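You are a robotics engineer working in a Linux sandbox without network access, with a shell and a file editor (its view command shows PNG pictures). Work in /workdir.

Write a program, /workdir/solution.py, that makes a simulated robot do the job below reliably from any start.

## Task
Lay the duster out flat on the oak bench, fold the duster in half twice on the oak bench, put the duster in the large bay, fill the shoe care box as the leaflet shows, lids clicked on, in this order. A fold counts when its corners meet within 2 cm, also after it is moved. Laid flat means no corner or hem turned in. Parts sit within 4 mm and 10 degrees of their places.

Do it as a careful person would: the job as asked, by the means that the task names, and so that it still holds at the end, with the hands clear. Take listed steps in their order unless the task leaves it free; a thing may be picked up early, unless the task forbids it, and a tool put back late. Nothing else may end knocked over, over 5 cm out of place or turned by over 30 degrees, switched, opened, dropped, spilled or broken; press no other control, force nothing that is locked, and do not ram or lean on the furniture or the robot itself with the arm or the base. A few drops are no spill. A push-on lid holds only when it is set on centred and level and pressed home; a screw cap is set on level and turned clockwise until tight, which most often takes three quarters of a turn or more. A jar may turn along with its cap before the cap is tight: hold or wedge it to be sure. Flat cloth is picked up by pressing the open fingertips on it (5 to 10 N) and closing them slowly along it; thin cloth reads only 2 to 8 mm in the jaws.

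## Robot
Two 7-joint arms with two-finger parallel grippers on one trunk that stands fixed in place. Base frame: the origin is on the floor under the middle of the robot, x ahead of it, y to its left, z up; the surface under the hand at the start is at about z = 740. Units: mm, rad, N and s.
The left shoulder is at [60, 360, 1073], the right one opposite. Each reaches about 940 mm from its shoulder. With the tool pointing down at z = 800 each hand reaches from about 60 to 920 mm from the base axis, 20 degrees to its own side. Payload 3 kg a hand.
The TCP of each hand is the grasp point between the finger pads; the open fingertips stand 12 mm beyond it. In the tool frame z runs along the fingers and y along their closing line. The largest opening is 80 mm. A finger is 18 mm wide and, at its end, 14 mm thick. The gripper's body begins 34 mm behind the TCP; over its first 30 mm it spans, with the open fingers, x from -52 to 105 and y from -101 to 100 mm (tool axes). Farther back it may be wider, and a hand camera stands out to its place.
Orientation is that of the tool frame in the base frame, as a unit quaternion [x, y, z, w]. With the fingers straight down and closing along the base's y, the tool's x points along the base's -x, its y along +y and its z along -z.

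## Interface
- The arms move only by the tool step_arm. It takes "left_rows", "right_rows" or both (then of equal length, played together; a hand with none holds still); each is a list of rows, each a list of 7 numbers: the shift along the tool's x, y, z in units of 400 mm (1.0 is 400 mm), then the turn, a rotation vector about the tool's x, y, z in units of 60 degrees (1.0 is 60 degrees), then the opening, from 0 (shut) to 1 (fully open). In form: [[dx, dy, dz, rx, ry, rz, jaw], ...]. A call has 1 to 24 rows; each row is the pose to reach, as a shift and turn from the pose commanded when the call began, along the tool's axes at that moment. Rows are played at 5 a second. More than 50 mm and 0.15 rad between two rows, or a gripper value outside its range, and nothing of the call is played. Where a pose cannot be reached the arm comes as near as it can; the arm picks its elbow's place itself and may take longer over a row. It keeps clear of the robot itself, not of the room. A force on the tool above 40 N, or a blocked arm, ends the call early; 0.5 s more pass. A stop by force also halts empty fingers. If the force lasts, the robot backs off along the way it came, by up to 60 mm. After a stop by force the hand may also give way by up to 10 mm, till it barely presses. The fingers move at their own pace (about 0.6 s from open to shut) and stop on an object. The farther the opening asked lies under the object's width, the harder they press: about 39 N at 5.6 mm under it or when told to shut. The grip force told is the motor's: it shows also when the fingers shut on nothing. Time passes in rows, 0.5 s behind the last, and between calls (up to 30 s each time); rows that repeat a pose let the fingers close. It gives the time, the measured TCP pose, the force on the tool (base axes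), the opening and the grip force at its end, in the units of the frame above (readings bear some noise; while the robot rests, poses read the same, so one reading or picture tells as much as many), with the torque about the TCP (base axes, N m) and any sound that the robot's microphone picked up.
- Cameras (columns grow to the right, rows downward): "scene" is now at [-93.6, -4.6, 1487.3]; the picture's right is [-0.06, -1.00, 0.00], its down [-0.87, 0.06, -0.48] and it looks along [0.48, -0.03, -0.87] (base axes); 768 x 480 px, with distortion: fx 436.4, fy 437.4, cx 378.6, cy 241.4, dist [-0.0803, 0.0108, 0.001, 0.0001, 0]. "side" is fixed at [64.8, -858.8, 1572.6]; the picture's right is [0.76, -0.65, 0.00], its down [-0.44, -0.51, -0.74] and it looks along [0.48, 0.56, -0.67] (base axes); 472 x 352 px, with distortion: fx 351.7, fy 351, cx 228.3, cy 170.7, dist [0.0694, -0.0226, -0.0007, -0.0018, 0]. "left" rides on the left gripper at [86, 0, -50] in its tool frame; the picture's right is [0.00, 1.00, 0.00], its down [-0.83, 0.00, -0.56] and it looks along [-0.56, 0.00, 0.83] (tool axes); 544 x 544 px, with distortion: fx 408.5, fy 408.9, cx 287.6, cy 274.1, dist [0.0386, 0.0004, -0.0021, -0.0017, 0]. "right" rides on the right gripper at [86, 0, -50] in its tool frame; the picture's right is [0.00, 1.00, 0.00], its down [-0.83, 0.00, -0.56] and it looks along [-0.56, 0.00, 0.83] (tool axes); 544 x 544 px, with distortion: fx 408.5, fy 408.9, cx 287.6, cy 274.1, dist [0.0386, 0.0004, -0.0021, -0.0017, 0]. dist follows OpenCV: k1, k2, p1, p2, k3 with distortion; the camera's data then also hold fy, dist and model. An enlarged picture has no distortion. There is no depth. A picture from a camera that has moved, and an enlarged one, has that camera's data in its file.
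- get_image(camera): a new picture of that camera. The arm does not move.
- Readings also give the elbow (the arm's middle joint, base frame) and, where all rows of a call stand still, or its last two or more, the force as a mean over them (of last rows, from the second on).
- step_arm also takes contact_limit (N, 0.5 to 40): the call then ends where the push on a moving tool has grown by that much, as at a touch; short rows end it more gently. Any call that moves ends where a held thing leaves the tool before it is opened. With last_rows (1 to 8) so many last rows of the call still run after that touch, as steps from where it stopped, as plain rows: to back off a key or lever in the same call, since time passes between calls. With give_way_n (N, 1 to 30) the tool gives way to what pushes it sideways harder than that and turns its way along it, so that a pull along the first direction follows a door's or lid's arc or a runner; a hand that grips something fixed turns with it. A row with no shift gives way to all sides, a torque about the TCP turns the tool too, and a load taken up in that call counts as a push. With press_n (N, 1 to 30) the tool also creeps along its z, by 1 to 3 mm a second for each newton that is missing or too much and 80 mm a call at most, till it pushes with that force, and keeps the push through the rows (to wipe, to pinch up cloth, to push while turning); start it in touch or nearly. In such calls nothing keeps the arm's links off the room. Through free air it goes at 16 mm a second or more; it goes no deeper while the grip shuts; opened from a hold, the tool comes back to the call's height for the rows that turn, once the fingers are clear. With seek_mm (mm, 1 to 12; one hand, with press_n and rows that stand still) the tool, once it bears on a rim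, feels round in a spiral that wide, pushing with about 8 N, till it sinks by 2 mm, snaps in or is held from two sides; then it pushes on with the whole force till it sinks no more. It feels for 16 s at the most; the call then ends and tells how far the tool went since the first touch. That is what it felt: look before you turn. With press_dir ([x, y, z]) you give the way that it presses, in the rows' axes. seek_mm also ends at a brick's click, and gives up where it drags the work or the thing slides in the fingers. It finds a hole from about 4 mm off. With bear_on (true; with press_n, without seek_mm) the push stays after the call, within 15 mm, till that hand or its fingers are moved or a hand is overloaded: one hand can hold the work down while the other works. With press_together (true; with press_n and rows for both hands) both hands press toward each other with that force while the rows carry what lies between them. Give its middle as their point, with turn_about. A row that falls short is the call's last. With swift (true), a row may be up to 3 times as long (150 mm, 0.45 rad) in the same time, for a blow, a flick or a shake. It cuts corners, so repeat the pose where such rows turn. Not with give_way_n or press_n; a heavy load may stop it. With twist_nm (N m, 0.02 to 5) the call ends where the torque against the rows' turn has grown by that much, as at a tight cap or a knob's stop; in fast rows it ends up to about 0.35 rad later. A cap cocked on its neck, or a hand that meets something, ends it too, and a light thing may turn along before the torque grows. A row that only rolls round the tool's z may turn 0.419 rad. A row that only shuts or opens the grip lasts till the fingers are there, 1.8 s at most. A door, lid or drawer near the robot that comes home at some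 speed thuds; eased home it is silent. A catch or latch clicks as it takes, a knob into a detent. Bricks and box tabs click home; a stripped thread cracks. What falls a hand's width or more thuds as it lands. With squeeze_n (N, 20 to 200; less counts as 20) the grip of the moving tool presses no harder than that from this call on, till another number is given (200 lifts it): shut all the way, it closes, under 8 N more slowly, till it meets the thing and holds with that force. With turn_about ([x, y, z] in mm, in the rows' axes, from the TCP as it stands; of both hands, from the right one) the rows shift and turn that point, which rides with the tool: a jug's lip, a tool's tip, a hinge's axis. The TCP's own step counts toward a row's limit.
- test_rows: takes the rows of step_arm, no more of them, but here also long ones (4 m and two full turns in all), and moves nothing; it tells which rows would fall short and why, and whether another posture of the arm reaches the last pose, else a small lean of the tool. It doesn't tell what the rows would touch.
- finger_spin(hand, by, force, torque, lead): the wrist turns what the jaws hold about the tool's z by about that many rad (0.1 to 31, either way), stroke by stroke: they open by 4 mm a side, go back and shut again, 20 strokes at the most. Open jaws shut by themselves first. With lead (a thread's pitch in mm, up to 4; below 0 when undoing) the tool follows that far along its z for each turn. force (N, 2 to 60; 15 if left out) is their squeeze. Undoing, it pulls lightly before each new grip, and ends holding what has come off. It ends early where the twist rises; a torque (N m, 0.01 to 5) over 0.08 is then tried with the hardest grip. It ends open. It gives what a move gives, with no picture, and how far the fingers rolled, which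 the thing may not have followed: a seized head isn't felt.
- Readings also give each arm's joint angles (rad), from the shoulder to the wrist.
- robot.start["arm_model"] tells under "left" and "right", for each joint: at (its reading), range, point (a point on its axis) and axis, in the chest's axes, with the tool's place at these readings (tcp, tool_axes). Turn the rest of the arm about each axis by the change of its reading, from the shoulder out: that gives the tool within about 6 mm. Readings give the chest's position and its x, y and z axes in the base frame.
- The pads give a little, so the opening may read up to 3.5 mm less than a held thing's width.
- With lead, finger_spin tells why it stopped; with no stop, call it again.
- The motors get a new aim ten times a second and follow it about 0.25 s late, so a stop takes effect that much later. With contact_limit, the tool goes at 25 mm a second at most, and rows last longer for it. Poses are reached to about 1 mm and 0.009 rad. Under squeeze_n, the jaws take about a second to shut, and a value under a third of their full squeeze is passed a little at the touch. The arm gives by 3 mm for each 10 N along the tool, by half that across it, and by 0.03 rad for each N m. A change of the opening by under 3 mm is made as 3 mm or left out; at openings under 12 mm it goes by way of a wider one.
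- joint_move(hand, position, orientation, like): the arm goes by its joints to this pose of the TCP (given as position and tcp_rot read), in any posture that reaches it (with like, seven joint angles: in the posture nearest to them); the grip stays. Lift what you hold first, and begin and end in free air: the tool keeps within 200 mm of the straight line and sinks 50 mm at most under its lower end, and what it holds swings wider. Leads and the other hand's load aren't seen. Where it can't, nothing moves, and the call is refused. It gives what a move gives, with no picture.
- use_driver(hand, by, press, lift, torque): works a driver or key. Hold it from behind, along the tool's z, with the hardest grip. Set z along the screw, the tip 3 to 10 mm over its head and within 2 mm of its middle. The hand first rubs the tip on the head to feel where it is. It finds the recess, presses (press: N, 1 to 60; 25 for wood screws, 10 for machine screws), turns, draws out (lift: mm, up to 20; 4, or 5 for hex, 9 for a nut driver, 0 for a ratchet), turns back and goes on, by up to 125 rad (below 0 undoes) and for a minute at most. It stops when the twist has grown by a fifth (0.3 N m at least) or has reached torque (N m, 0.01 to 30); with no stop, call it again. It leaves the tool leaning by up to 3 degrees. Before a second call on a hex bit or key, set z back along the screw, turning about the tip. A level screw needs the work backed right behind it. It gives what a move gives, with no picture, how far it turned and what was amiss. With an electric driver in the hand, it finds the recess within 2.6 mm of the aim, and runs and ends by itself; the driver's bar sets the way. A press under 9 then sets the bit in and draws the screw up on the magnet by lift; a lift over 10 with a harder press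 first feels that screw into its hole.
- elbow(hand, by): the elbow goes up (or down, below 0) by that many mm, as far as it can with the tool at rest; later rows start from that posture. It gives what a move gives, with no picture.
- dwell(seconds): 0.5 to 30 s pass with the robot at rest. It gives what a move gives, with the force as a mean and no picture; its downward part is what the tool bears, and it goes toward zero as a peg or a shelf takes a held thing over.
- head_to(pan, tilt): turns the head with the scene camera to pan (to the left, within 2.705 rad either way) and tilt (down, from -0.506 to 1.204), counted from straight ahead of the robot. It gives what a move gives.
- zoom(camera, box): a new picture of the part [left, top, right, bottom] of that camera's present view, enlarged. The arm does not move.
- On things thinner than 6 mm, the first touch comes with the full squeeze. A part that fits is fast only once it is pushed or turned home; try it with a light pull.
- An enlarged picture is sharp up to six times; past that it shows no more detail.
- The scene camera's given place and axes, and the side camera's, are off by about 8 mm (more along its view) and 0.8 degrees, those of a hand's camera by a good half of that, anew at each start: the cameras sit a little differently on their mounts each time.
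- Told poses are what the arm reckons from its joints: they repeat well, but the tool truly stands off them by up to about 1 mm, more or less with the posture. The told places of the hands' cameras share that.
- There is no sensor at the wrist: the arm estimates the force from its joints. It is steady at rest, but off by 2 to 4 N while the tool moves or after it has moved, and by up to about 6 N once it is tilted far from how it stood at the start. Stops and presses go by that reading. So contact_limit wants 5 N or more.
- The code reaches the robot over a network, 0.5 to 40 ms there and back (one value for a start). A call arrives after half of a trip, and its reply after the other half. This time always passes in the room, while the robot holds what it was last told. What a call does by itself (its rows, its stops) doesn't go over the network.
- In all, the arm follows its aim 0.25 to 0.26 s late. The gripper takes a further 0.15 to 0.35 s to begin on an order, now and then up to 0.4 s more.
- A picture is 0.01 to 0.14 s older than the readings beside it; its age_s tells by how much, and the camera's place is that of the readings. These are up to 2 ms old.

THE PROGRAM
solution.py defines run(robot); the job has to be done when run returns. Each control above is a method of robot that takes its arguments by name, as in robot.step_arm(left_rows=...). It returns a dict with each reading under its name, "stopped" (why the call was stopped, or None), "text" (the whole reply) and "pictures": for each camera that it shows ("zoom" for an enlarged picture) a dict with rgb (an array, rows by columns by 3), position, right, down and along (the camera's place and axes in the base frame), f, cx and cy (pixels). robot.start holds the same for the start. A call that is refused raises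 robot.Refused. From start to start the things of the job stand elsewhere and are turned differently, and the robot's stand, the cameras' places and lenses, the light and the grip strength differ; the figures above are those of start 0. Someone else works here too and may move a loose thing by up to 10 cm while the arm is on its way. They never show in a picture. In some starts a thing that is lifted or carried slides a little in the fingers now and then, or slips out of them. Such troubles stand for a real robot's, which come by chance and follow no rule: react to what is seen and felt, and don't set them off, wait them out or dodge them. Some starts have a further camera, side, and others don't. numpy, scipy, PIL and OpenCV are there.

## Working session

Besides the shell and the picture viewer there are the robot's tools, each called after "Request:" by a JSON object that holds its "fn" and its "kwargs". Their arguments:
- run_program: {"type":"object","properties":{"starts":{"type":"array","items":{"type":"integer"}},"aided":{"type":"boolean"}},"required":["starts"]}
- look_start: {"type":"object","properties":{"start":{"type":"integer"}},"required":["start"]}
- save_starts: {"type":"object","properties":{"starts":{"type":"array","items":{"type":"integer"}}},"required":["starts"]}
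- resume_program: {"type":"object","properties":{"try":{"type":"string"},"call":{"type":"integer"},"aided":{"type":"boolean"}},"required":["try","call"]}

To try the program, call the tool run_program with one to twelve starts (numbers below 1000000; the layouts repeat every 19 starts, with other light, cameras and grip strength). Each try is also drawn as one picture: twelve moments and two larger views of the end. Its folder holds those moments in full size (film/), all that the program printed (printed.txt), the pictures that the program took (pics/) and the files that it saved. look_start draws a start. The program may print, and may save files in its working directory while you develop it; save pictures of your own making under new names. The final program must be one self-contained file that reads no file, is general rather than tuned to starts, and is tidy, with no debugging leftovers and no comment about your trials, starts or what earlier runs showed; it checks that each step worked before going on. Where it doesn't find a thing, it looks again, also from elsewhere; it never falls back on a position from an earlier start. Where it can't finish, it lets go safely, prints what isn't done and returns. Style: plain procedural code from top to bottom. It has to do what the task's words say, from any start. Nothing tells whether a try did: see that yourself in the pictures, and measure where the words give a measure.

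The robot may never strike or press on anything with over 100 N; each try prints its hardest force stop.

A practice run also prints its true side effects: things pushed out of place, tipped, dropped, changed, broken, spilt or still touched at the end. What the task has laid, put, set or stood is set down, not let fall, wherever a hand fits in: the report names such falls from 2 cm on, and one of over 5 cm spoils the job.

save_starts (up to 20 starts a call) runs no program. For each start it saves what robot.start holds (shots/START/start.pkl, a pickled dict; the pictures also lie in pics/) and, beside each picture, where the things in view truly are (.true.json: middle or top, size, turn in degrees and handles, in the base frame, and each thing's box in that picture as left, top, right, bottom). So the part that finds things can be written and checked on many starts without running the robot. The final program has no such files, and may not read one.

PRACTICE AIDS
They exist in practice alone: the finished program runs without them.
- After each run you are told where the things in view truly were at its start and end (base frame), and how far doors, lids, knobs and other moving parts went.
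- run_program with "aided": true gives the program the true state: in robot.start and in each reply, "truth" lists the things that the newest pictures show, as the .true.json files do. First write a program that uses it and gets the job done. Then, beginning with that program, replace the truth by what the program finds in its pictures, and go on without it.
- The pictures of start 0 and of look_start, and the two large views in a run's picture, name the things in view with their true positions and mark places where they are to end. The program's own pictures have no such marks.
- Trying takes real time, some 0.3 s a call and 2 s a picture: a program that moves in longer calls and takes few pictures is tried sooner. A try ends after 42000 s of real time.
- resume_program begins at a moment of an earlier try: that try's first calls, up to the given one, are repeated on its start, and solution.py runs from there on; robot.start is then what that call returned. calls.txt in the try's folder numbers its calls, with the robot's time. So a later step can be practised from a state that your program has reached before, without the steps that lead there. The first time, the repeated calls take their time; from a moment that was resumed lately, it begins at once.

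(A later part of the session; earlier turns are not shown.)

```bash
cd /workdir; cat src/c_find.py
```

```text
# ---------------------------------------------------------------- the things

# The box in its own frame: x runs from the large bay to the trough, z counts from the bench.
WELLS = np.array([[72, y, 16] for y in (66, 0, -66)], float)
HOLES = np.array([[134, y, 36] for y in (83, -83)], float)
TROUGH = np.array([134, 0, 8], float)
BAY = np.array([-62, 0, 8], float)
TRAY, TRAY_FLOOR = (240, 300), 5
BOX_RIM = np.vstack([frame(-160, 160, -105, 105, 36, 40), frame(31, 114, -105, 105, 36, 40)])
WELL = ring(26.6, 0)
HOLE = np.vstack([ring(16.8, 0), ring(7.4, 0)])

# A part's pose is that of the middle of its top. The fingers open to 'jaw', reach 'depth' down from the top and
# shut on 'width'. 'carried' and 'seated' are the top's height over the bench on its way and in the box.
# A part looks the same after a turn by 'period'. A fallen dauber's pose is that of its head, facing from its stem.
PARTS = {
    'tin': SimpleNamespace(height=21, width=51, jaw=63, depth=10, carried=67, seated=29, period=0,
                           edges=np.vstack([ring(23.3, 0), ring(25.1, 0)])),
    'lid': SimpleNamespace(height=10, width=55, jaw=67, depth=8, carried=64, seated=31.5, period=0,
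                           edges=np.vstack([ring(18.3, 0), ring(21, 0), ring(27.3, 0)])),
    'brush': SimpleNamespace(height=37, width=38, jaw=52, depth=13, carried=83, seated=45, period=180, edges=np.vstack(
        [stroke((-53, y, -3), (53, y, -3), 20) for y in (-18.5, 18.5)]
        + [stroke((x, -13, -3), (x, 13, -3), 12) for x in (-59, 59)])),
    'dauber': SimpleNamespace(height=90, width=26, jaw=42, depth=22, carried=136, seated=98, period=0, edges=np.vstack(
        [ring(13.2, 0)] + [stroke((0, y, -2), (0, y, -10), 4) for y in (-13.3, 13.3)]
        + [stroke((0, y, -21), (0, y, -28), 4) for y in (-13.1, 13.1)]
        + [stroke((0, y, -44), (0, y, -60), 8) for y in (-6.8, 6.8)])),
    'fallen dauber': SimpleNamespace(height=26, width=26, jaw=38, depth=19, carried=72, period=360),
}


def edges_of(kind, pic, pose):
    """A part's edge model; that of a fallen dauber depends on the side from which it is seen."""
    if kind != 'fallen dauber':
        return PARTS[kind].edges
    axis = np.array([0.997, 0, 0.075])
    across = np.cross(axis, placed(pic['at'] - pose[:3], [0, 0, 0, -pose[3]])[0])
    across /= np.linalg.norm(across)
    toward = np.cross(across, axis)
    sides = [stroke(a * axis + r * across, b * axis + r * across, n)
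             for a, b, radius, n in ((8, -18, 13, 8), (-24, -77, 7, 10)) for r in (radius, -radius)]
    rims = [[*(x * axis + r * (np.cos(a) * across + np.sin(a) * toward)), *(np.cos(a) * toward - np.sin(a) * across)]
            for x, r in ((10, 13.2), (-10, 12.5), (-80, 7)) for a in np.linspace(0.6, 2.54, 6)]
    return np.vstack(sides + [rims]) - [0, 0, 13, 0, 0, 0]


def from_box(points):
    """Points in the box's own frame."""
    return placed(np.reshape(points, (-1, 3)) - now.box[:3], [0, 0, 0, -now.box[3]]).reshape(np.shape(points))


def home(name):
    """The pose in the box that a part of a kind and a colour is to have."""
    kind, colour = name
    place = TROUGH if kind == 'brush' else (now.holes if kind == 'dauber' else now.wells)[colour]
    return np.r_[placed(at(place, PARTS[kind].seated), now.box)[0], now.box[3] + 90]


def box_marks():
    """The round edges that the box shows as it is filled by now, each with its place in the box."""
    wells = {tuple(p[:2]): (WELL, p) for p in WELLS}
    for kind, colour in now.stowed:
        if kind in ('tin', 'lid'):
            p = now.wells[colour]
            wells[tuple(p[:2])] = (PARTS[kind].edges, at(p, PARTS[kind].seated))
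    return list(wells.values()) + [(HOLE, p) for p in HOLES]


def box_edges():
    return np.vstack([model + [*p, 0, 0, 0] for model, p in box_marks()])


def floor_at(p):
    """How high above the bench a part at this place stands."""
    x, y, _ = from_box(p[:3])
    if abs(x) < 160 and abs(y) < 105:
        return WELLS[0, 2] if x > 31 else BAY[2] + 4
    return TRAY_FLOOR * (cv2.pointPolygonTest(now.tray[:, :2].astype(np.float32), (float(p[0]), float(p[1])), False) > 0)


def at_height(eye, pose, z):
    """The pose at another height that looks the same from a camera's place."""
    return np.r_[pose[:3] + (pose[:3] - eye) * (z - pose[2]) / (pose[2] - eye[2]), pose[3]]


def brush_likeness(pic, poses):
    """How much the picture shows a wooden back over black bristles at each pose."""
    back = tones_at(pic, placed(plane(-48, 49, -8, 9, 0, 16).reshape(-1, 3), poses))
    sides = frame(-50, 50, -13, 13, -29, 5)
    points = placed(sides[:, :3], poses)
    shown = np.maximum((placed(np.cross(sides[:, 3:], UP), poses, 0) * (pic['at'] - points)).sum(-1), 0) ** 2
    black = (shown * (tones_at(pic, points)[..., 0] < -1.2)).sum(-1) / (shown.sum(-1) + 1e-6)
    return black * ((back[..., 0] > -0.9) & (back[..., 1] > -0.08)).mean(-1)


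def head_likeness(pic, poses, colour):
    """How much the picture shows a black or cream patch of the size of a fallen dauber's head at each pose."""
    shares = []
    for points in (np.vstack([ring(3, -13, n=4), ring(8, -13, n=12)]), ring(28, -13, n=16)):
        bright, red, yellow = np.moveaxis(tones_at(pic, placed(points[:, :3], poses)), -1, 0)
        shares.append(((bright < -0.9 if colour == 'black' else bright > -0.05) & (red + 0.5 * yellow < -0.1)).mean(-1))
    return shares[0] * (1 - shares[1])


def before_leaflet(poses):
    if now.leaflet is None:
        return True
    return (poses[..., 0] < now.leaflet[0] + 5) | (np.abs(poses[..., 1] - now.leaflet[1]) > 230)


def spot_fallen(pic, colour, centre, reach, floor):
    """Likely poses of a fallen dauber near a place, with their agreement."""
    poses = grid([*centre[:2], BENCH + floor + 26, 0], [reach, reach, 0, 0], [3, 3, 1, 1])[:, :, 0, 0]
    heads = ndimage.uniform_filter(head_likeness(pic, poses, colour) * before_leaflet(poses), 3)
    peaks = (heads == ndimage.maximum_filter(heads, 9)) & (heads > 0.45)
    found = []
    for head in poses[peaks][np.argsort(-heads[peaks])[:6]]:
        fits = [fit(pic, edges_of('fallen dauber', pic, pose), pose, (5, 5, 0, 7))
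                for pose in head + np.outer(np.arange(-180, 180, 15), [0, 0, 0, 1])]
        found.append(max(fits, key=lambda one: one[1]))
    return found


def spot(pic, kind, centre, reach, floor):
    """Likely poses of a kind of part that stands on a floor near a place, best first, with their agreement."""
    part, k = PARTS[kind], pixels_per_mm(pic, centre)
    step = 3.0 if part.period else 2.0
    poses = grid([*centre[:2], BENCH + floor + part.height, 0], [reach, reach, 0, part.period / 2], [step, step, 1, 6])[:, :, 0]
    if kind == 'dauber':
        poses[..., 3] = np.degrees(np.arctan2(poses[..., 1] - pic['at'][1], poses[..., 0] - pic['at'][0]))
    scores = agreement(pic, part.edges[::2], poses, max(1.0, 0.45 * step * k)) * before_leaflet(poses)
    if kind == 'brush':
        likely = scores >= np.partition(scores.ravel(), -20000)[-20000]
        scores[likely] *= brush_likeness(pic, poses[likely])
        scores[~likely] = 0
    best = np.argwhere(scores == ndimage.maximum_filter(scores, (5, 5, 5)))
    fits = [fit(pic, part.edges, poses[tuple(i)], (2, 2, 0, min(4, part.period)))
            for i in sorted(best, key=lambda i: -scores[tuple(i)])[:12] if scores[tuple(i)] > 0.6 * scores.max()]
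    found = []
    for pose, score in sorted(fits, key=lambda f: -f[1]):
        if kind == 'tin' and fit(pic, PARTS['lid'].edges, at_height(pic['at'], pose, pose[2] - 11), (6, 6, 0, 0))[1] > score:
            continue
        if all(apart(pose, other) > 0.8 * part.width for other, _ in found):
            found.append((pose, score))
    return found


def spot_box(pic, centre, reach):
    """The box's pose, from its three wells and two holes, and its agreement."""
    blur = max(1.0, pixels_per_mm(pic, centre))
    places = grid([*centre[:2], BENCH, 0], [reach, reach, 0, 0], [2, 2, 1, 1])[:, :, 0, 0]
    maps = [(agreement(pic, model[::len(model) // 32], places + [0, 0, p[2], 0], blur).astype(np.float32), p)
            for model, p in box_marks()]
    best = (-np.inf, None)
    for yaw in range(-180, 180, 2):
        total = 0
        for scores, p in maps:
            dx, dy, _ = placed(p - WELLS[1], [0, 0, 0, yaw])[0] / 2
            total = total + cv2.warpAffine(scores, np.float32([[1, 0, -dy], [0, 1, -dx]]), scores.shape[::-1])
        if total.max() > best[0]:
            best = (total.max(), np.r_[places.reshape(-1, 4)[total.argmax(), :3] - WELLS[1, 0] * unit(yaw), yaw])
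    return fit(pic, box_edges(), best[1], (5, 5, 0, 2))


def find_box():
    """Notes anew where the box stands, unless that is where it stood."""
    for pic in views(now.box, 260):
        box, score = fit(pic, box_edges(), now.box, (4, 4, 0, 2))
        if score < 0.5:
            note_keep('b', pic)
            box, score = max((box, score), spot_box(pic, now.box, 220), key=lambda found: found[1])
        if score < 0.55 or apart(box, now.box) > 2: note('box?', box - now.box, score)
        if score > 0.35:
            now.box = box if apart(box, now.box) > 3 or abs(box[3] - now.box[3]) > 1.5 else now.box
            return
    raise Stuck('the box is not in sight')


def shade(pic, pose, radius):
    """The tones of a round patch of a thing's top."""
    return np.median(tones_at(pic, placed(np.vstack([ring(radius, 0), ring(radius / 2, 0)])[:, :3], pose)), axis=0)


def colour_names(shades):
    """Names for two or three things of one kind, of which one is black, one cream and the third brown."""
    order = list(range(len(shades)))
    names = {order.pop(int(np.argmax([s[1] for s in shades]))): 'brown'} if len(shades) == 3 else {}
    names.update(zip(sorted(order, key=lambda i: shades[i][0]), ('black', 'cream')))
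    return [names[i] for i in range(len(shades))]


def colour_of(pic, kind, pose):
    bright, red, yellow = shade(pic, pose, 0.3 * PARTS[kind].width)
    return 'brown' if kind == 'brush' or red + 0.5 * yellow > -0.13 else 'cream' if bright > 0.22 else 'black'


def largest_patch(mask):
    labels, count = ndimage.label(mask)
    return labels == 1 + np.bincount(labels.ravel(), minlength=count + 2)[1:].argmax()


def find_tray():
    """Points along the rim of the green tray."""
    points = plane(300, 950, -50, 750, BENCH + 10, 2)
    bright, red, yellow = np.moveaxis(ndimage.median_filter(tones_at(now.view, points), (3, 3, 1)), -1, 0)
    greens = [largest_patch(ndimage.binary_opening((red < -least) & (yellow - red > least / 2) & (bright > -1.2)))
              for least in (0.15, 0.11, 0.08, 0.05)]
    shapes = [cv2.minAreaRect(points[green][:, :2].astype(np.float32)) for green in greens if green.sum() > 3500]
    if not shapes:
        raise Stuck('the tray is not in sight')
    (x, y), (a, b), yaw = min(shapes, key=lambda shape: np.abs(np.sort(shape[1]) - TRAY).sum())
    return placed(frame(2 - a / 2, a / 2 - 2, 2 - b / 2, b / 2 - 2, 12, 50)[:, :3], [x, y, BENCH, yaw])


def find_edge():
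    """How far ahead the bench begins: where the oak ends on the way from the tray to the robot."""
    points = plane(120, now.tray[:, 0].mean(), -220, 160, BENCH, 2)
    bright, red, yellow = np.moveaxis(tones_at(now.view, points), -1, 0)
    oak = ((bright > -0.45) & (red > -0.1) & (yellow > -0.2)).mean(1)
    rise = np.convolve(oak, np.r_[np.ones(5), -np.ones(5)] / 5, 'valid')
    edges = np.flatnonzero((rise > 0.5) & (rise == ndimage.maximum_filter1d(rise, 11)))
    if not len(edges):
        raise Stuck("the bench's edge is not in sight")
    return points[edges[-1] + 5, 0, 0]


def find_leaflet():
    """The front of the white leaflet's foot, half way along it."""
    points = plane(now.edge + 280, now.edge + 700, -560, 460, BENCH, 2)
    bright, red, yellow = np.moveaxis(ndimage.median_filter(tones_at(now.view, points), (3, 3, 1)), -1, 0)
    for least in (0.12, 0.08, 0.2):
        white = (bright > -0.7) & (red + yellow < -least) & (yellow - red < 0.04)
        white = largest_patch(ndimage.binary_opening(ndimage.binary_closing(white, iterations=2), iterations=3))
        columns = np.flatnonzero(white.sum(0) > 10)
        if 160 < len(columns) < 280:
            foot = points[white.argmax(0)[columns], columns]
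            return np.array([np.percentile(foot[:, 0], 10) - 1, foot[:, 1].mean(), BENCH])
    if now.leaflet is None:
        raise Stuck('the leaflet is not in sight')
    return now.leaflet


def solve_mount(pics, marks, seen, loose):
    """The camera's mount, and the marks' places (trusted to 'loose' mm), that best explain where they were seen."""
    def misses(x):
        moved = marks + x[6:].reshape(-1, 3)
        cameras = [aligned(pic, x[:6]) for pic in pics]
        errors = [(project(cameras[i], moved[j]) - uv) / pixels_per_mm(cameras[i], moved[j]) for i, j, uv in seen]
        return np.r_[np.ravel(errors) / 0.2, x[:3] / 8, x[3:6] / 0.015, (moved - marks).ravel() / np.tile([loose, loose, 0.3], len(marks))]

    scale = np.r_[1, 1, 1, 0.003, 0.003, 0.003, np.ones(marks.size)]
    result = least_squares(misses, np.zeros(6 + marks.size), loss='soft_l1', x_scale=scale)
    note('mount', result.x[:3], np.degrees(result.x[3:6]) * 10, len(seen), 'err', 20 * np.abs(result.fun[:2 * len(seen)]).mean())
    return result.x[:6], marks + result.x[6:].reshape(-1, 3)


def sightings(pics, marks, models, reach, least=0.5):
    """(picture, mark, pixel) for each round mark that a picture shows near where it is expected."""
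    seen = []
    for i, pic in enumerate(pics):
        for j, (mark, model) in enumerate(zip(marks, models)):
            if in_view(pic, model[:, :3] + mark).mean() > 0.8:
                pose, score = fit(pic, model, np.r_[mark, 0], (reach, reach, 0, 0))
                if score > least:
                    seen.append((i, j, project(pic, pose[:3])))
    return seen


def calibrate(hand, pics, marks, models):
    """Sets a hand camera's mount from its views of round marks, and gives the marks' true places."""
    shifts = grid([0, 0, 0, 0], [50, 50, 0, 0], [2, 2, 1, 1]).reshape(-1, 4)
    whole = np.vstack([model[::2] + [*mark, 0, 0, 0] for mark, model in zip(marks, models)])
    marks = marks + shifts[agreement(pics[0], whole, shifts, 2.0).argmax(), :3]
    for reach, least in ((16, 0.27), (5, 0.4), (2, 0.5)):
        seen = sightings([aligned(pic, now.mount[hand]) for pic in pics], marks, models, reach, least)
        if len({i for i, _, _ in seen}) < 3 or len(seen) < 10:
            raise Stuck('the %s camera does not show enough to be calibrated' % hand)
        now.mount[hand], marks = solve_mount(pics, marks, seen, 10)
    return marks


def find_parts(pic, kind, count, centre):
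    found = spot(pic, kind, centre, 190, TRAY_FLOOR)
    note('spot', kind, [int(100 * s) for _, s in found[:count + 1]])
    if len(found) < count or found[count - 1][1] < 0.35:
        raise Stuck('not every %s is in sight' % kind)
    return [pose for pose, _ in found[:count]]


def look_at_bench():
    """Notes anew where the tray, the leaflet and the box stand."""
    now.view = picture('scene')
    now.tray, now.leaflet = find_tray(), find_leaflet()
    find_box()


def find_part(name):
    """Looks all round the place where a part was last; a dauber may be found standing or fallen."""
    colour, last = name[1], now.parts[name]
    kind = 'dauber' if 'dauber' in name[0] else name[0]
    for pic, reach, least in zip(views(last, 210), (150, 230, 150), (0.47, 0.4, 0.36)):
        found = [(score + 0.1, kind, pose) for pose, score in spot(pic, kind, last, reach, floor_at(last))
                 if score > least and colour_of(pic, kind, pose) == colour]
        if kind == 'dauber':
            found += [(score, 'fallen dauber', pose) for pose, score in spot_fallen(pic, colour, last, reach, floor_at(last))
                      if score > least - 0.04]
        found.sort(key=lambda one: -one[0])
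        note('search', name, last, found[:2], [truth(kind, pose) for _, kind, pose in found[:1]])
        note_keep('p', dict(pic, last=last, colour=colour, kind=kind))
        if found:
            _, kind, pose = found[0]
            del now.parts[name]
            now.parts[kind, colour] = at_height(pic['at'], pose, BENCH + floor_at(pose) + PARTS[kind].height)
            now.seen_from[kind, colour] = pic['at']
            return


def look_around():
    """Notes anew where everything stands that someone may have moved."""
    park(*HANDS)
    look_at_bench()
    pic = close_up(now.tray.mean(0), 200)
    for name, pose in list(now.parts.items()):
        pose, score = fit(pic, edges_of(name[0], pic, pose), pose, (2, 2, 0, 0))
        if score < 0.47 or colour_of(pic, name[0], pose) != name[1]:
            note('doubt', name, score, shade(pic, pose, 10))
            find_part(name)


def survey(pan, tilt):
    """Calibrates the three cameras on the tins, the lids and the box, and notes where everything stands."""
    park(*HANDS)
    now.reading = now.robot.head_to(pan=pan, tilt=tilt)
    now.view = picture('scene')
    centre = find_tray().mean(0)
    views = [close_up(centre, 200), close_up([600, -370], 300)]
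    rounds = find_parts(views[0], 'tin', 3, centre) + find_parts(views[0], 'lid', 3, centre)
    box, score = spot_box(views[1], [650, -370, BENCH], 260)
    note('box', box, score)
    if score < 0.35:
        raise Stuck('the box is not in sight')
    marks = {'left': np.array(rounds)[:, :3], 'right': placed(np.vstack([WELLS, HOLES]), box)}
    models = {'left': [PARTS['tin'].edges] * 3 + [PARTS['lid'].edges] * 3, 'right': [WELL] * 3 + [HOLE] * 2}
    rough = np.vstack([marks[hand] for hand in HANDS])

    # Turning each hand about its own upright axis, at two heights, shows where that axis lies in its pictures.
    pics = {hand: [] for hand in HANDS}
    for height, heading in ((270, 0), (270, -75), (145, -75), (145, 0), (145, 75), (270, 75)):
        over = {'left': marks['left'].mean(0), 'right': marks['right'][1]}
        travel({hand: [(at(over[hand], BENCH + height), facing(heading), 80)] for hand in HANDS})
        for hand in HANDS:
            pics[hand].append(picture(hand))
    for hand in HANDS:
        marks[hand] = calibrate(hand, pics[hand], marks[hand], models[hand])
    park(*HANDS)
    seen = [(int(j >= 6), j, project(views[int(j >= 6)], mark)) for j, mark in enumerate(rough)]
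    seen[6:] = [(1, 6 + j, uv) for _, j, uv in sightings(views[1:], rough[6:], models['right'], 2)]
    now.mount['scene'], _ = solve_mount(views, np.vstack([marks[hand] for hand in HANDS]), seen, 0.7)

    now.view = picture('scene')
    now.tray = find_tray()
    now.edge = find_edge()
    now.leaflet = find_leaflet()
    now.duster = np.array([now.edge + 200, now.leaflet[1], BENCH])
    shades = {hand: [] for hand in HANDS}
    for hand in HANDS:
        for j, mark in enumerate(marks[hand]):
            looks = [aligned(pic, now.mount[hand]) for pic in pics[hand][:2] + pics[hand][-1:]]
            shades[hand].append(min((shade(pic, np.r_[mark, 0], 14) for pic in looks if in_view(pic, mark, 30)),
                                    key=lambda s: s[0]))
    yaw = bearing(marks['right'][3] - marks['right'][4]) - 90
    now.box = np.r_[at(marks['right'].mean(0) - placed(np.vstack([WELLS, HOLES]), [0, 0, 0, yaw]).mean(0), BENCH), yaw]
    now.wells = dict(zip(colour_names(shades['right'][:3]), WELLS))
    now.holes = dict(zip(colour_names(shades['right'][3:]), HOLES))
    now.parts, now.seen_from = {}, {}
    for kind, some in (('tin', slice(0, 3)), ('lid', slice(3, 6))):
        for colour, mark in zip(colour_names(shades['left'][some]), marks['left'][some]):
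            now.parts[kind, colour] = np.r_[mark, 0]
    view = close_up(now.tray.mean(0), 200)
    now.parts['brush', 'brown'] = find_parts(view, 'brush', 1, now.tray.mean(0))[0]
    daubers = find_parts(view, 'dauber', 2, now.tray.mean(0))
    for colour, pose in zip(colour_names([shade(view, pose, 9) for pose in daubers]), daubers):
        now.parts['dauber', colour] = pose
    note('found', now.box, list(now.wells), list(now.holes), {k: v.round(1).tolist() for k, v in now.parts.items()})
```

```bash
cd /workdir; cat src/d_outline.py src/f_run.py
```

```text
# ---------------------------------------------------------------- seeing the duster

DUSTER = 294.0  # the length of its hems


def orange(pic, points):
    """Above zero where a point has the duster's colour: pinker than oak in its sheen, deeper in its folds."""
    bright, red, yellow = np.moveaxis(tones_at(pic, points), -1, 0)
    sheen = red - 0.2 * yellow + 0.25 * bright - 0.045
    deep = (red + 0.4 * yellow + 0.38 * np.maximum(bright, -1.0) - 0.25) / 3
    overexposed = np.where(bright + red + pic['oak'][:2].sum() > 5.53, (yellow - 0.1) / 2, -1)
    return np.where(in_view(pic, points), np.clip(np.max([sheen, deep, overexposed], axis=0), -0.06, 0.3), -0.06)


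def behind_box(pic, points):
    rim_high = points + (pic['at'] - points) * (BENCH + 36 - points[..., 2:]) / (pic['at'][2] - points[..., 2:])
    return np.any([(np.abs(from_box(p))[..., :2] < [163, 108]).all(-1) for p in (points, rim_high)], axis=0)


def cloth_mask(pic, points, strict):
    """Where the duster shows. Strictly, a sharp edge has to part it from wood that is tinted by its light."""
    score = orange(pic, points)
    mask = ndimage.gaussian_filter(np.minimum(score, 0.06), 0.8) > 0
    if not strict or mask.sum() < 2500:
        return mask
    score = ndimage.gaussian_filter(score, 1.0)
    sure = ndimage.binary_erosion(score > 0.35 * np.percentile(score[mask], 70), iterations=2)
    seeds = np.where(sure, 2, ndimage.binary_erosion(score < -0.01, border_value=1)).astype(np.int32)
    colours = cv2.GaussianBlur(tones_at(pic, points), (0, 0), 0.7) * [50, 260, 120] + [128, 60, 80]
    return cv2.watershed(np.clip(colours, 0, 255).astype(np.uint8), seeds) == 2


def outline(pic, centre, reach, z=2.0, strict=False, beside_box=True):
    """The duster's outline as it shows on a level plane: a point for each mm, anticlockwise; else None."""
    points = plane(centre[0] - reach, centre[0] + reach, centre[1] - reach, centre[1] + reach, BENCH + z, 1)
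    disc = cv2.getStructuringElement(cv2.MORPH_ELLIPSE, (7, 7))
    mask = cloth_mask(pic, points, strict)
    mask[[0, -1]] = mask[:, [0, -1]] = False
    if beside_box:
        mask &= ~behind_box(pic, points)
    mask = ndimage.binary_fill_holes(cv2.morphologyEx(mask.astype(np.uint8), cv2.MORPH_CLOSE, disc)).astype(np.uint8)
    core = largest_patch(cv2.morphologyEx(mask, cv2.MORPH_OPEN, disc, iterations=3)).astype(np.uint8)
    if core.sum() < 2500:
        return None
    mask &= cv2.dilate(core, disc, iterations=5)
    rim = max(cv2.findContours(mask, cv2.RETR_EXTERNAL, cv2.CHAIN_APPROX_NONE)[0], key=len)[:, 0]
    rim = ndimage.gaussian_filter1d(points[rim[:, 1], rim[:, 0]], 1.0, axis=0, mode='wrap')
    along = np.r_[0, np.cumsum(np.linalg.norm(np.diff(rim, axis=0), axis=1))]
    return np.stack([np.interp(np.arange(along[-1]), along, v) for v in rim.T], 1)


def line_through(points):
    """A point and the direction of the straight line that most of the points follow, in their order."""
    dx, dy, x, y = cv2.fitLine(points[:, :2].astype(np.float32), cv2.DIST_L1, 0, 0.01, 0.001)[:, 0]
    way = np.array([dx, dy, 0.0])
    return np.array([x, y, points[0, 2]], float), way * np.sign(way @ (points[-1] - points[0]))


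def crossing(a, b):
    (p, u), (q, v) = a, b
    return p + u * np.cross(q - p, v)[2] / np.cross(u, v)[2]


def hem(rim, p, way, begin, end, within=20):
    """The line that an outline follows near a stretch of the line from p along a bearing; else None."""
    along, across = (rim - p) @ unit(way), (rim - p) @ unit(way + 90)
    aligned_with = np.abs((np.roll(rim, -3, 0) - np.roll(rim, 3, 0)) @ unit(way)) > 4.5
    near = np.flatnonzero((along > begin) & (along < end) & (np.abs(across) < within) & aligned_with)
    return line_through(rim[near[np.argsort(along[near])]]) if len(near) > 0.45 * (end - begin) else None


def corner_seen(hand, p, ways, begin=10, end=70):
    """Where two hems cross in a hand's picture that should leave p along these bearings; else None."""
    pic = picture(hand)
    note_keep(hand[0], pic)
    rim = outline(pic, p, 130, strict=True)
    if rim is None:
        return None
    rim = rim[in_view(pic, rim, 6)]
    close = rim[np.linalg.norm((rim - p)[:, :2], axis=1) < 60]
    if not len(close):
        return None
    p = close[(close @ (unit(ways[0]) + unit(ways[1]))).argmin()]
    lines = [hem(rim, p, way, begin, end, 24) for way in ways]
    if any(line is None for line in lines):
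        return None
    p = crossing(*((line[0], unit(way)) for line, way in zip(lines, ways)))
    note_corner(hand, p)
    return p if in_view(pic, p, 14) else None


def tips(rim):
    """An outline's points that may be corners, with the bearings of their hems and how far from square they are."""
    ahead, behind = np.roll(rim, -14, 0) - rim, rim - np.roll(rim, 14, 0)
    bend = np.degrees(np.arctan2(np.cross(behind, ahead)[:, 2], (behind * ahead).sum(1)))
    found = []
    for i in np.flatnonzero((bend > 50) & (bend == ndimage.maximum_filter1d(bend, 25, mode='wrap'))):
        sides = [np.take(rim, i + way * np.arange(4, 26), 0, mode='wrap') for way in (1, -1)]
        lines = [line_through(side) for side in sides]
        angle = wrap(bearing(lines[1][1]) - bearing(lines[0][1]), 180)
        if 35 < angle < 135 and apart(crossing(*lines), rim[i]) < 7:
            crooked = sum(np.abs(np.cross(side - p, way)[:, 2]).mean() for side, (p, way) in zip(sides, lines))
            found.append(SimpleNamespace(
                at=crossing(*lines), hems=[bearing(way) for _, way in lines], inward=bearing(lines[0][1]) + angle / 2,
                flaw=abs(angle - 90) / 15 + 2 * crooked + apart(crossing(*lines), rim[i]) / 2))
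    return found


def sheet(rim, yaw=0.0):
    """An outline as four straight sides, anticlockwise from the near right corner for one who faces along yaw.

    Gives the corners, the sides' lengths and how far the outline strays from them; None if it has no such sides.
    """
    middle, size, turn = cv2.minAreaRect(rim[:, :2].astype(np.float32))
    yaw = wrap(turn, yaw, 90)
    size = np.array(size[::-1] if round((yaw - turn) / 90) % 2 else size)
    rough = placed(np.c_[size / 2 * [[-1, -1], [1, -1], [1, 1], [-1, 1]], np.zeros(4)], [*middle, rim[0, 2], yaw])
    lines = [hem(rim, rough[i], yaw + 90 * i, 0.12 * size[i % 2], 0.88 * size[i % 2]) for i in range(4)]
    if any(line is None for line in lines):
        return None
    corners = np.array([crossing(lines[i - 1], lines[i]) for i in range(4)])
    inside = np.min([np.cross(way, rim - p)[:, 2] for p, way in lines], axis=0)
    return SimpleNamespace(
        corners=corners, middle=corners.mean(0), stray=float(np.abs(inside).max()),
        sides=np.array([apart(corners[i], corners[i - 3]) for i in range(4)]),
        yaw=yaw + np.mean([wrap(bearing(way) - yaw - 90 * i) for i, (_, way) in enumerate(lines)]))


def look_at_duster(z=2.0):
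    """A picture and the duster's outline in it, looked for where it was last and then all round."""
    for pic, reach in zip(views(now.duster, 240), (240, 330, 330)):
        rim = outline(pic, now.duster, reach, z)
        note_keep('s', pic)
        if rim is not None and np.abs(rim - now.duster)[:, :2].max() < reach - 4:
            now.duster = (rim.min(0) + rim.max(0)) / 2
            return pic, rim
    raise Stuck('the duster is not in sight')


def folded_as(length, width, z, yaw=0.0):
    """The duster's four sides if it lies on the bench as a rectangle of about this size and height; else None."""
    look_at_bench()
    pic, rim = look_at_duster(z)
    for rim in (rim, outline(pic, now.duster, 240, z, strict=True)):
        shape = None if rim is None else sheet(rim, yaw)
        note_sheet(shape)
        if shape and np.abs(shape.sides - [length, width] * 2).max() < 3 + 4 * z and shape.stray < 9 + 2 * z:
            return shape
    return None


def duster_in_bay():
    """Whether the duster shows as a small square within the bay's walls."""
    bay = placed(BAY, now.box)[0]
    for pic in views(bay, 240):
        rim = outline(pic, bay, 220, 16, strict=True, beside_box=False)
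        note_keep('s', pic)
        if rim is not None:
            rim = from_box(rim) - BAY
            note('bay', _cloth(), rim.min(0)[:2], rim.max(0)[:2])
            if (np.abs(rim[:, :2]) < [102, 108]).all() and np.ptp(rim[:, :2], axis=0).min() > 115:
                return True
    return False


# ---------------------------------------------------------------- the job

def get_bearings():
    for pan, tilt in ((0.0, 0.9), (0.08, 0.85), (-0.08, 0.95)):
        now.mount = {camera: np.zeros(6) for camera in (*HANDS, 'scene')}
        try:
            return survey(pan, tilt)
        except Stuck as trouble:
            note('survey', trouble)
            last = trouble
    raise last


def run(robot):
    now.robot, now.reading, now.leaflet, now.stowed, now.sideways = robot, robot.start, None, [], []
    now.turn, now.jaw = {hand: rotation(hand) for hand in HANDS}, {hand: opening(hand) for hand in HANDS}
    names = [(kind, colour) for kind in ('tin', 'lid') for colour in COLOURS]
    names += [('brush', 'brown'), ('dauber', 'cream'), ('dauber', 'black')]
    left_to_do = ['laying the duster flat', 'folding it', 'putting it in the bay'] + ['the %s %s' % name[::-1] for name in names]
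    try:
        get_bearings()
        note('edge', now.edge, now.leaflet, work_place(), 'VARIANT', variant()); note_save()
        flat = spread_duster()
        left_to_do.pop(0); note_save()
        packet = fold_twice(flat)
        left_to_do.pop(0); note_save()
        stow_duster(packet)
        left_to_do.pop(0); note_save()
        for name in names:
            note('=====', name)
            fill(name)
            left_to_do.pop(0); note_save()
        left_to_do += ['the %s %s' % name[::-1] for name in out_of_place(names[3:])]
        left_to_do += [] if duster_in_bay() else ['putting the duster in the bay']
    except (Stuck, robot.Refused) as trouble:
        print('Stopped:', trouble)
    stand_clear()
    print('Not done: ' + ', '.join(left_to_do) if left_to_do else 'All done.')
```

```bash
cd /workdir; cat src/e_parts.py
```

```text
# ---------------------------------------------------------------- handling the parts

def obstacles(but):
    """Points on the leaflet's face, on the rims of the tray and the box, and on the tops of all parts but one."""
    points = [now.tray, placed(BOX_RIM[:, :3], now.box)]
    points += [stroke((z / 2, -212, z), (z / 2, 212, z), 60)[:, :3] + now.leaflet for z in range(10, 200, 15)]
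    for name, pose in [*now.parts.items(), *((name, home(name)) for name in now.stowed)]:
        if name != but:
            rim = frame(-60, 60, -19, 19, 0, 20) if name[0] == 'brush' else ring(PARTS[name[0]].width / 2 + 0.5, 0)
            points.append(placed(rim[:, :3], pose))
    return np.vstack(points)


def clearance(p, turn, jaw, points):
    """How far the fingers and the gripper's body stay from points on the tops of things."""
    x, y, z = turn.inv().apply(points - p).T
    blocks = ((-9, 9, jaw / 2, jaw / 2 + 14, 12), (-11, 11, jaw / 2, jaw / 2 + 22, -10), (-52, 105, 0, 101, -34))
    return min(np.max([x0 - x, x - x1, y0 - abs(y), abs(y) - y1, z - z1], axis=0).min() for x0, x1, y0, y1, z1 in blocks)


def grip_point(kind, pose, shift):
    return pose[:3] + shift * unit(pose[3]) + (12 - PARTS[kind].depth) * UP


def free_grip(hand, name, pose, pitches=(0,)):
    """A heading, a pitch and a shift along the part with which a hand has room to hold a part at this pose."""
    kind, points = name[0], obstacles(name)
    least = float(np.degrees(np.arcsin(np.clip((apart(pose, SHOULDER[hand]) - 765) / 200, 0, 0.55))))
    best = bearing(pose[:3] - SHOULDER[hand]) if least > 0 else 25.0 * (hand == 'right')
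    if PARTS[kind].period:
        shifts = (0, -10, 10, -20, 20) if kind == 'brush' else (0,)
        best, options = 50, [(wrap(pose[3] + turn), 0, shift) for turn in (0, 180) for shift in shifts]
    else:
        options = [(best + turn, pitch, 0) for pitch in np.maximum(pitches, least)
                   for turn in range(-75, 76, 5) if abs(turn) <= 35 or pitch < 5]

    def merit(option):
        room = clearance(grip_point(kind, pose, option[2]), facing(*option[:2]), PARTS[kind].jaw, points)
        return min(room, 12) + 0.1 * min(room, 25) - 0.01 * abs(option[0] - best) - 0.1 * (option[1] + abs(option[2]))

    note('grip', hand, name, max(options, key=merit), merit(max(options, key=merit)))
    return max(options, key=merit)


def part_seen(pic, kind, pose, reach, least, rise=0):
    """A part's pose in a hand camera's picture, or None if it is not near the guess."""
    pose = np.r_[pose[:3], bearing(pose[:3] - pic['at']) if kind == 'dauber' else pose[3]]
    found, score = fit(pic, edges_of(kind, pic, pose), pose, (reach, reach, rise, min(6, PARTS[kind].period)))
    note('seen', kind, reach, rise, 'score', score, 'moved', found - pose, truth(kind, found))
    if score < least + 0.05 or np.abs(found - pose)[:3].max() > 6 or kind[0] == 'f': note_keep('q', dict(pic, guess=pose, kind=kind))
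    return found if score > least else None


def at_true_height(pic, kind, pose, eye):
    """A part that was seen from one place, put at the height at which it also fits a hand camera's picture."""
    guesses = [at_height(eye, pose, pose[2] + rise) for rise in range(-12, 25, 3)]
    merits = []
    for guess in guesses:
        guess[3] = bearing(guess[:3] - pic['at']) if kind == 'dauber' else guess[3]
        found, score = fit(pic, edges_of(kind, pic, guess), guess, (5, 5, 0, min(6, PARTS[kind].period)))
        merits.append(score - 0.02 * apart(found, guess) + 0.06 * (guess[2] == pose[2]))
    note('heights', pose[2], np.round(merits, 2))
    return guesses[int(np.argmax(merits))]


def place_seen(pic, pose):
    """Where a hand camera's picture shows a place in the box, or None if the box is not where it was."""
    edges = box_edges()
    edges = edges[in_view(pic, placed(edges[:, :3], now.box), 10)] - [*from_box(pose[:3])[:2], 0, 0, 0, 0]
    if len(edges) < 20:
        return None
    found, score = fit(pic, edges, [*pose[:2], BENCH, now.box[3]], (5, 5, 0, 2))
    note('place', len(edges), 'score', score, 'moved', found - [*pose[:2], BENCH, now.box[3]], truth_box(pose, found))
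    if score < 0.3: note_keep('b', dict(pic, box=now.box))
    return np.r_[found[:2], pose[2], pose[3] + found[3] - now.box[3]] if score > 0.22 else None


def holds(hand, kind):
    return now.jaw[hand] == 0 and abs(opening(hand) - PARTS[kind].width) < 3.5


def let_go(hand, jaw):
    stay([hand], 3, jaw)
    go({hand: [(position(hand) + 25 * UP, None, None), (position(hand) + 85 * UP, None, None)]}, step=30)


def relay():
    """The place on the bench where one hand stands a part for the other."""
    return at([min(600, now.leaflet[0] - 140), work_place()[1]], BENCH)


def pick(hand, name, heading, pitch, shift):
    """Grips a part and gives the middle of its top in the tool's frame; None if the part was not there."""
    kind, pose = name[0], now.parts[name]
    part = PARTS[kind]

    def turned(pose):
        return leaned(hand, pose[:3], facing(wrap(pose[3], heading, 180), pitch)) if part.period else facing(heading, pitch)

    p = grip_point(kind, pose, shift)
    travel({hand: [(at(position(hand), max(position(hand)[2], BENCH + 170)), None, None), (at(p, BENCH + 200), turned(pose), part.jaw)]})
    travel({hand: [(p + 85 * UP, None, None)]})
    pic = picture(hand)
    if name in now.seen_from:
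        pose = at_true_height(pic, kind, pose, now.seen_from.pop(name))
    pose = part_seen(pic, kind, pose, 10, 0.38)
    if pose is None:
        return None
    now.parts[name], p = pose, grip_point(kind, pose, shift)
    if move(hand, p + (part.depth + 6) * UP, turned(pose), step=25) and part_seen(picture(hand), kind, pose, 4, 0.22) is not None:
        move(hand, p, contact_limit=9)
        if position(hand)[2] < p[2] + part.depth / 3:
            stay([hand], 3, 0, squeeze_n=60)
        note('gripped', opening(hand), position(hand) - p)
        if holds(hand, kind):
            return rotation(hand).inv().apply(pose[:3] - position(hand))
    let_go(hand, part.jaw)
    return None


def bring(hand, name, offset, places, turn):
    """Carries a part low over the bench by way of these places; tells whether it is still held."""
    part, yaw = PARTS[name[0]], now.parts[name][3] - heading_of(hand)
    way = [(at(p, BENCH + part.carried) - turn.apply(offset), turn, None) for p in places]
    note_drop(hand, name, way)
    go({hand: [(at(position(hand), way[0][0][2]), None, None)] + way}, step=35)
    if holds(hand, name[0]) and np.linalg.norm(position(hand) - way[-1][0]) > 10:
        travel({hand: [way[-1]]})
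    top = position(hand) + rotation(hand).apply(offset)
    now.parts[name] = np.r_[at(top, BENCH + floor_at(top) + part.height), yaw + heading_of(hand)]
    if not holds(hand, name[0]): note('LOST', name, top, opening(hand))
    return holds(hand, name[0])


def put_down(hand, p, jaw):
    """Lowers a hand to p, or till its part bears on the bench, and takes it away empty."""
    move(hand, p + 14 * UP)
    move(hand, p - 1.5 * UP, step=2.5, contact_limit=6)
    note('set down', position(hand) - p, force(hand), opening(hand))
    let_go(hand, jaw)
    park(hand)


def set_down(hand, name, offset, turn):
    """Sets a held part on the bench where both hands reach it; tells whether that worked."""
    part = PARTS[name[0]]
    if not holds(hand, name[0]) or not bring(hand, name, offset, [relay()], turn):
        stay([hand], 1, part.jaw)
        return False
    put_down(hand, now.parts[name][:3] - rotation(hand).apply(offset), part.width + 16)
    return True


def nearer_hand(name):
    """The right hand if a part stands within its easy reach, or else the hand whose shoulder is nearer."""
    p = now.parts[name]
    return 'right' if p[1] < 0 or p[1] < relay()[1] + 120 and apart(p, SHOULDER['right']) < 765 else 'left'


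def stand_up(colour):
    """Lays a fallen dauber with its stem to the right, grips it aslant and stands it up; tells whether that worked."""
    name = ('fallen dauber', colour)
    hand = nearer_hand(name)
    offset = pick(hand, name, *free_grip(hand, name, now.parts[name]))
    if offset is None or not set_down(hand, name, offset, facing(heading_of(hand) + 90 - now.parts[name][3])):
        return False
    if pick('right', name, now.parts[name][3], -40, 0) is None:
        return False
    p = at(position('right'), BENCH + 76)
    travel({'right': [(p, None, None), (p + 30 * UP, facing(heading_of('right'), 45), None)]})
    if not holds('right', 'dauber'):
        stay(['right'], 1, 42)
        return False
    put_down('right', p, 42)
    del now.parts[name]
    now.parts['dauber', colour] = np.r_[at(p, BENCH + PARTS['dauber'].height), 0]
    return True


def lowered(p):
    """Lowers the right hand to p as far as it goes freely, and gives the height that is left."""
    move('right', at(p, position('right')[2]))
    move('right', p - 1.5 * UP, step=3, contact_limit=10)
    note('lowered', position('right') - p, force('right'))
    return position('right')[2] - p[2]


def pushed_home(kind, p):
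    """Takes the right hand with a part to p, feeling for the recess or pressing a lid on; tells whether it sits."""
    gap = lowered(p)
    if kind == 'lid':
        if 'snap' not in now.reading['text'] and gap < 8:
            stay(['right'], 6, press_n=30)
        if 'snap' not in now.reading['text'] and gap < 8:
            move('right', position('right') - 4 * UP, step=1)
        note('pressed', position('right') - p, force('right'))
        return 'snap' in now.reading['text']
    for shift in (2.5, -2.5, 5, -5) if kind == 'brush' else ():
        if gap > 3:
            rise(['right'], 5)
            gap = lowered(p + shift * unit(heading_of('right')))
    if gap > 3 and kind != 'brush':
        stay(['right'], 3, press_n=9, seek_mm=4, press_dir=rotation('right').inv().apply(-UP).tolist())
        note('sought', position('right') - p, force('right'))
        gap = position('right')[2] - p[2]
        gap = lowered(at(position('right'), p[2])) if gap > 1 else gap
    return gap < 3


def out_of_place(names):
    """Those of some parts that do not show in their places in the box."""
    park(*HANDS)
    find_box()
    for pic in views(now.box, 200):
        note_keep('e', pic)
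        names = [name for name in names if part_seen(pic, name[0], home(name), 3, 0.25) is None]
        if not names:
            break
    return names


def seat(name, offset, heading, pitch):
    """Puts the part that the right hand has gripped in its place in the box; tells whether it sits there."""
    kind, goal = name[0], home(name)
    before = goal[:3] - 60 * unit(now.box[3])

    # The hand stops a little beyond the place, so that its camera sees both the part and the place.
    if not bring('right', name, offset, [before, goal[:3] + 35 * (pitch < 15) * unit(heading)], facing(heading, pitch)):
        return False
    pic = picture('right')
    goal = place_seen(pic, goal)

    # A round part is centred between the fingers, so where it shows there tells how far the camera errs sideways.
    if kind in ('tin', 'lid'):
        held = part_seen(pic, kind, np.r_[position('right') + rotation('right').apply(offset), 0], 4, 0.4, 3)
        now.sideways += [] if held is None else [rotation('right').inv().apply(held[:3] - position('right'))[1]]
    if goal is not None:
        turn = facing(goal[3] if kind == 'brush' else heading, pitch)
        p = goal[:3] - turn.apply([offset[0], np.median(now.sideways or [0]), offset[2]])
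        move('right', at(p, position('right')[2]), turn)
        note_aim(name, offset)
        if pushed_home(kind, p):
            let_go('right', PARTS[kind].width + (5 if kind in ('tin', 'lid') else 10))
            now.parts[name] = goal
            return part_seen(picture('right'), kind, goal, 4, 0.28) is not None or not out_of_place([name])
    if holds('right', kind):
        bring('right', name, offset, [before], now.turn['right'])
    return False


def pass_on(hand, name):
    """Takes a part from where it stands to the relay, or with the right hand into the box; tells whether that worked."""
    heading, pitch = now.box[3] + (90 if name[0] == 'brush' else 36), 0
    if hand == 'right' and name[0] == 'dauber':
        heading, pitch, _ = free_grip(hand, name, home(name), (0, 10, 20, 30))
    grip = free_grip(hand, name, now.parts[name], [pitch])
    offset = pick(hand, name, *grip)
    if offset is None:
        return False

    # A part that lay on something uneven, or far off, may sit askew in the fingers.
    pose = now.parts[name]
    level = abs(pose[2] - BENCH - floor_at(pose) - PARTS[name[0]].height) < 2 and apart(pose, SHOULDER[hand]) < 784
    if hand == 'left' or grip[1] != pitch or not level:
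        return set_down(hand, name, offset, now.turn[hand])
    if not seat(name, offset, heading, pitch):
        set_down(hand, name, offset, now.turn[hand])
        return False
    del now.parts[name]
    now.stowed.append(name)
    park(hand)
    return True


def stand_clear():
    """Lowers what a hand still holds till it bears on something, lets go and takes the hands away."""
    for hand in HANDS:
        if now.jaw[hand] == 0 and opening(hand) > 0.6:
            move(hand, at(position(hand), BENCH + 25), step=5, contact_limit=8)
        stay([hand], 3, min(80, opening(hand) + 16))
    for hand in HANDS:
        move(hand, at(position(hand), max(position(hand)[2], BENCH + 200)))
        move(hand, [520, 380 * SIDE[hand], BENCH + 340], facing(0))


def fill(name):
    """Gets a part into the box: the left hand brings it over from the tray, the right one takes it on."""
    for _ in range(12):
        try:
            if name in now.parts and nearer_hand(name) == 'right':
                find_box()
            worked = pass_on(nearer_hand(name), name) if name in now.parts else stand_up(name[1])
        except Stuck as trouble:
            note('trouble', trouble)
            stand_clear()
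            worked = False
        if name in now.stowed:
            return
        if not worked:
            look_around()
    raise Stuck('the %s %s does not go into its place' % name[::-1])
```

```bash
cd /workdir; cut -c1-230 runs/070_start513/log.txt | head -80; cat tmp/g2.py
```

```text
5|3 spot tin [79,78,57]
5|3 spot lid [80,78,72]
5|3 box [539.2,-406.5,740.0,-6.0] 0.73
23|20 mount [1.5,-1.0,1.3] [-2.3,1.8,-0.73] 30 err 19.1
23|20 mount [1.4,-1.1,1.4] [-2.3,2.0,-0.65] 30 err 18.1
23|20 mount [1.4,-1.1,1.4] [-2.4,1.9,-0.47] 30 err 18.5
23|20 mount [-3.6,-2.7,-2.3] [6.1,2.7,-7.6] 26 err 17.9
23|20 mount [-3.5,-2.7,-2.3] [6.2,2.5,-7.1] 26 err 18.6
23|20 mount [-3.5,-2.6,-2.2] [6.4,2.6,-7.5] 26 err 18.4
25|33 untwisted left [-0.01,-0.27,-0.03,2.3,-0.01,1.1,-0.03]
26|35 untwisted right [-0.02,-0.27,-0.02,2.3,-0.01,1.1,-0.04]
26|35 mount [1.6,-11.4,11.9] [-3.4,3.3,-3.5] 11 err 2.3
28|35 spot brush [53]
28|35 spot dauber [64,62]
28|35 found [548.7,-413.6,740.0,-4.9] [black,brown,cream] [black,cream] {('tin', 'black'): [470.6, 245.8, 765.9, 0.0], ('tin', 'brown'): [482.2, 394.9, 765.9, 0.0], ('tin', 'cream'): [476.3, 320.3, 766.0, 0.0], ('lid', 'black'): [
32|50 corner tip [10.0,132.3,91.7,165.4] [2.4,135.9] [490.5,-119.3,767.0] true-est [c0[13,-8,-10]]
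35|53 pinched [[left,[483.7,-112.2,757.3],3.2]]
41|60 corner tip [1.3,105.6,56.0,155.0] [1.6,105.7] [437.1,-144.0,743.9] true-est [c3[2,2,-3]]
44|64 pinched [[right,[438.9,-125.6,753.8],2.4]]
47|72 span 238.1
58|88 OPEN 0.7 [[541,145,772],[424,86,749],[290,-68,745],[575,-101,743]] None
58|88 OPEN 0.7 [[541,145,772],[424,86,749],[290,-68,745],[575,-101,743]] None
62|93 corner tip [12.0,137.0,87.8,-173.8] [4.3,137.0] [568.6,-115.1,742.0] true-est [c3[6,14,1]]
65|97 pinched [[left,[562.0,-107.5,754.7],1.8]]
71|105 corner tip [0.87,89.5,41.2,136.9] [0.64,90.0] [421.5,-108.8,747.2] true-est [c2[2,2,-1]]
74|109 pinched [[right,[427.8,-91.7,753.6],2.2]]
77|116 span 223.0
86|133 untwisted right [-0.02,-0.28,-0.02,2.3,-0.01,1.1,-0.04]
89|133 OPEN 0.84 [[300,87,743],[290,-103,741],[582,-109,745],[553,106,760]] [[286,252,295,250],18,0]
89|133 OPEN 0.84 [[300,87,743],[290,-103,741],[582,-109,745],[553,106,760]] [[283,247,294,247],22,0]
93|137 corner tip [12.0,216.6,174.7,-101.5] [2.5,216.6] [587.5,137.2,742.0] true-est []
96|141 pinched [[left,[579.4,130.4,754.9],2.2]]
103|148 trouble the duster is not in sight
105|151   TEXT stopped in row 4 (left hand): the force on the tool passed its limit at 44 N (the readings are from after the stop); the commanded pose is now the measured one
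105|151   miss left [5.4,-0.70,27.1] 0.05
112|159 OPEN 0.76 [[385,203,746],[429,22,741],[680,95,742],[587,271,785]] [[311,245,331,250],92,17]
112|159 OPEN 0.76 [[385,203,746],[429,22,741],[680,95,742],[587,271,785]] [[336,246,312,248],97,19]
116|162 corner tip [4.2,-125.2,-170.7,-81.6] [2.6,-124.2] [671.1,186.3,754.5] true-est []
118|164   TEXT stopped in row 2 (left hand): the force on the tool passed its limit at 40 N (the readings are from after the stop); the commanded pose is now the measured one
118|164   miss left [0.13,1.2,10.2] 0.00
119|166 pinched [[left,[665.5,178.5,766.2],1.8]]
127|175 corner tip [0.53,10.5,-45.2,60.4] [4.0,13.4] [422.7,245.3,753.9] true-est [c0[24,-4,41]]
129|177   TEXT stopped in row 2 (right hand): the force on the tool passed its limit at 40 N (the readings are from after the stop); the commanded pose is now the measured one
129|177   miss right [2.0,0.87,24.1] 0.01
129|177 trouble something is in the way of the fingers
131|179   TEXT stopped in row 3 (left hand): the force on the tool passed its limit at 77 N (the readings are from after the stop); the commanded pose is now the measured one
131|179   miss left [6.7,-2.8,80.2] 0.01
134|186 untwisted right [-0.02,-0.27,-0.02,2.3,-0.01,1.1,-0.04]
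137|186 OPEN 0.48 [[451,233,771],[603,107,741],[679,273,770],[623,323,790]] None
137|186 OPEN 0.48 [[451,233,771],[603,107,741],[679,273,770],[623,323,790]] None
137|186 PRINT Stopped the duster does not lie flat
137|186 END real 1574.8
import re, glob, sys, json, numpy as np
for r in sys.argv[1:]:
  for i, d in enumerate(sorted(glob.glob('/workdir/runs/%s_start*' % r))):
    t = open(d + '/log.txt').read()
    ev = []
    for l in t.split('\n'):
        m = re.search(r'FOLD1 (L\S* R\[[^]]*\])', l)
        if m:
            if ev and ev[-1].startswith('L['): ev.pop()
            ev.append(m.group(1))
        m = re.search(r'(bay )?SPREAD (\d+)/\d+(\[\[.*?\]\])', l)
        if m:
            tag = re.search(r'@(\w+)', l)
            e = ('bay' if m.group(1) else tag.group(1)[:3].upper() + ':' if tag else 'S') + m.group(2) + ' ' + str(np.array(json.loads(m.group(3)))[:, :2].tolist()).replace(' ', '')[1:-1]
            if not m.group(1) and not tag: e += ' y' + l.rstrip(']').split(',')[-1]
            if not (ev and ev[-1][0] == e[0] and not tag): ev.append(e)
        m = re.search(r'(hang2?|single) \[(T.*)\]', l)
        if m and '-v' in sys.argv: ev.append(m.group(1) + ' ' + m.group(2))
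        m = re.search(r'pinched \[\[right,\S*,([\d.]+)\]\]|regrip ([\d.]+)', l)
        if m and ev: ev.append('p' + (m.group(1) or 'r' + m.group(2)))
        if 'PRINT' in l or 'trouble' in l or 'Traceback' in l: ev.append(l.split(' ', 1)[-1][:70])
    print(d[-3:], i, ' | '.join(ev)[:400])
```

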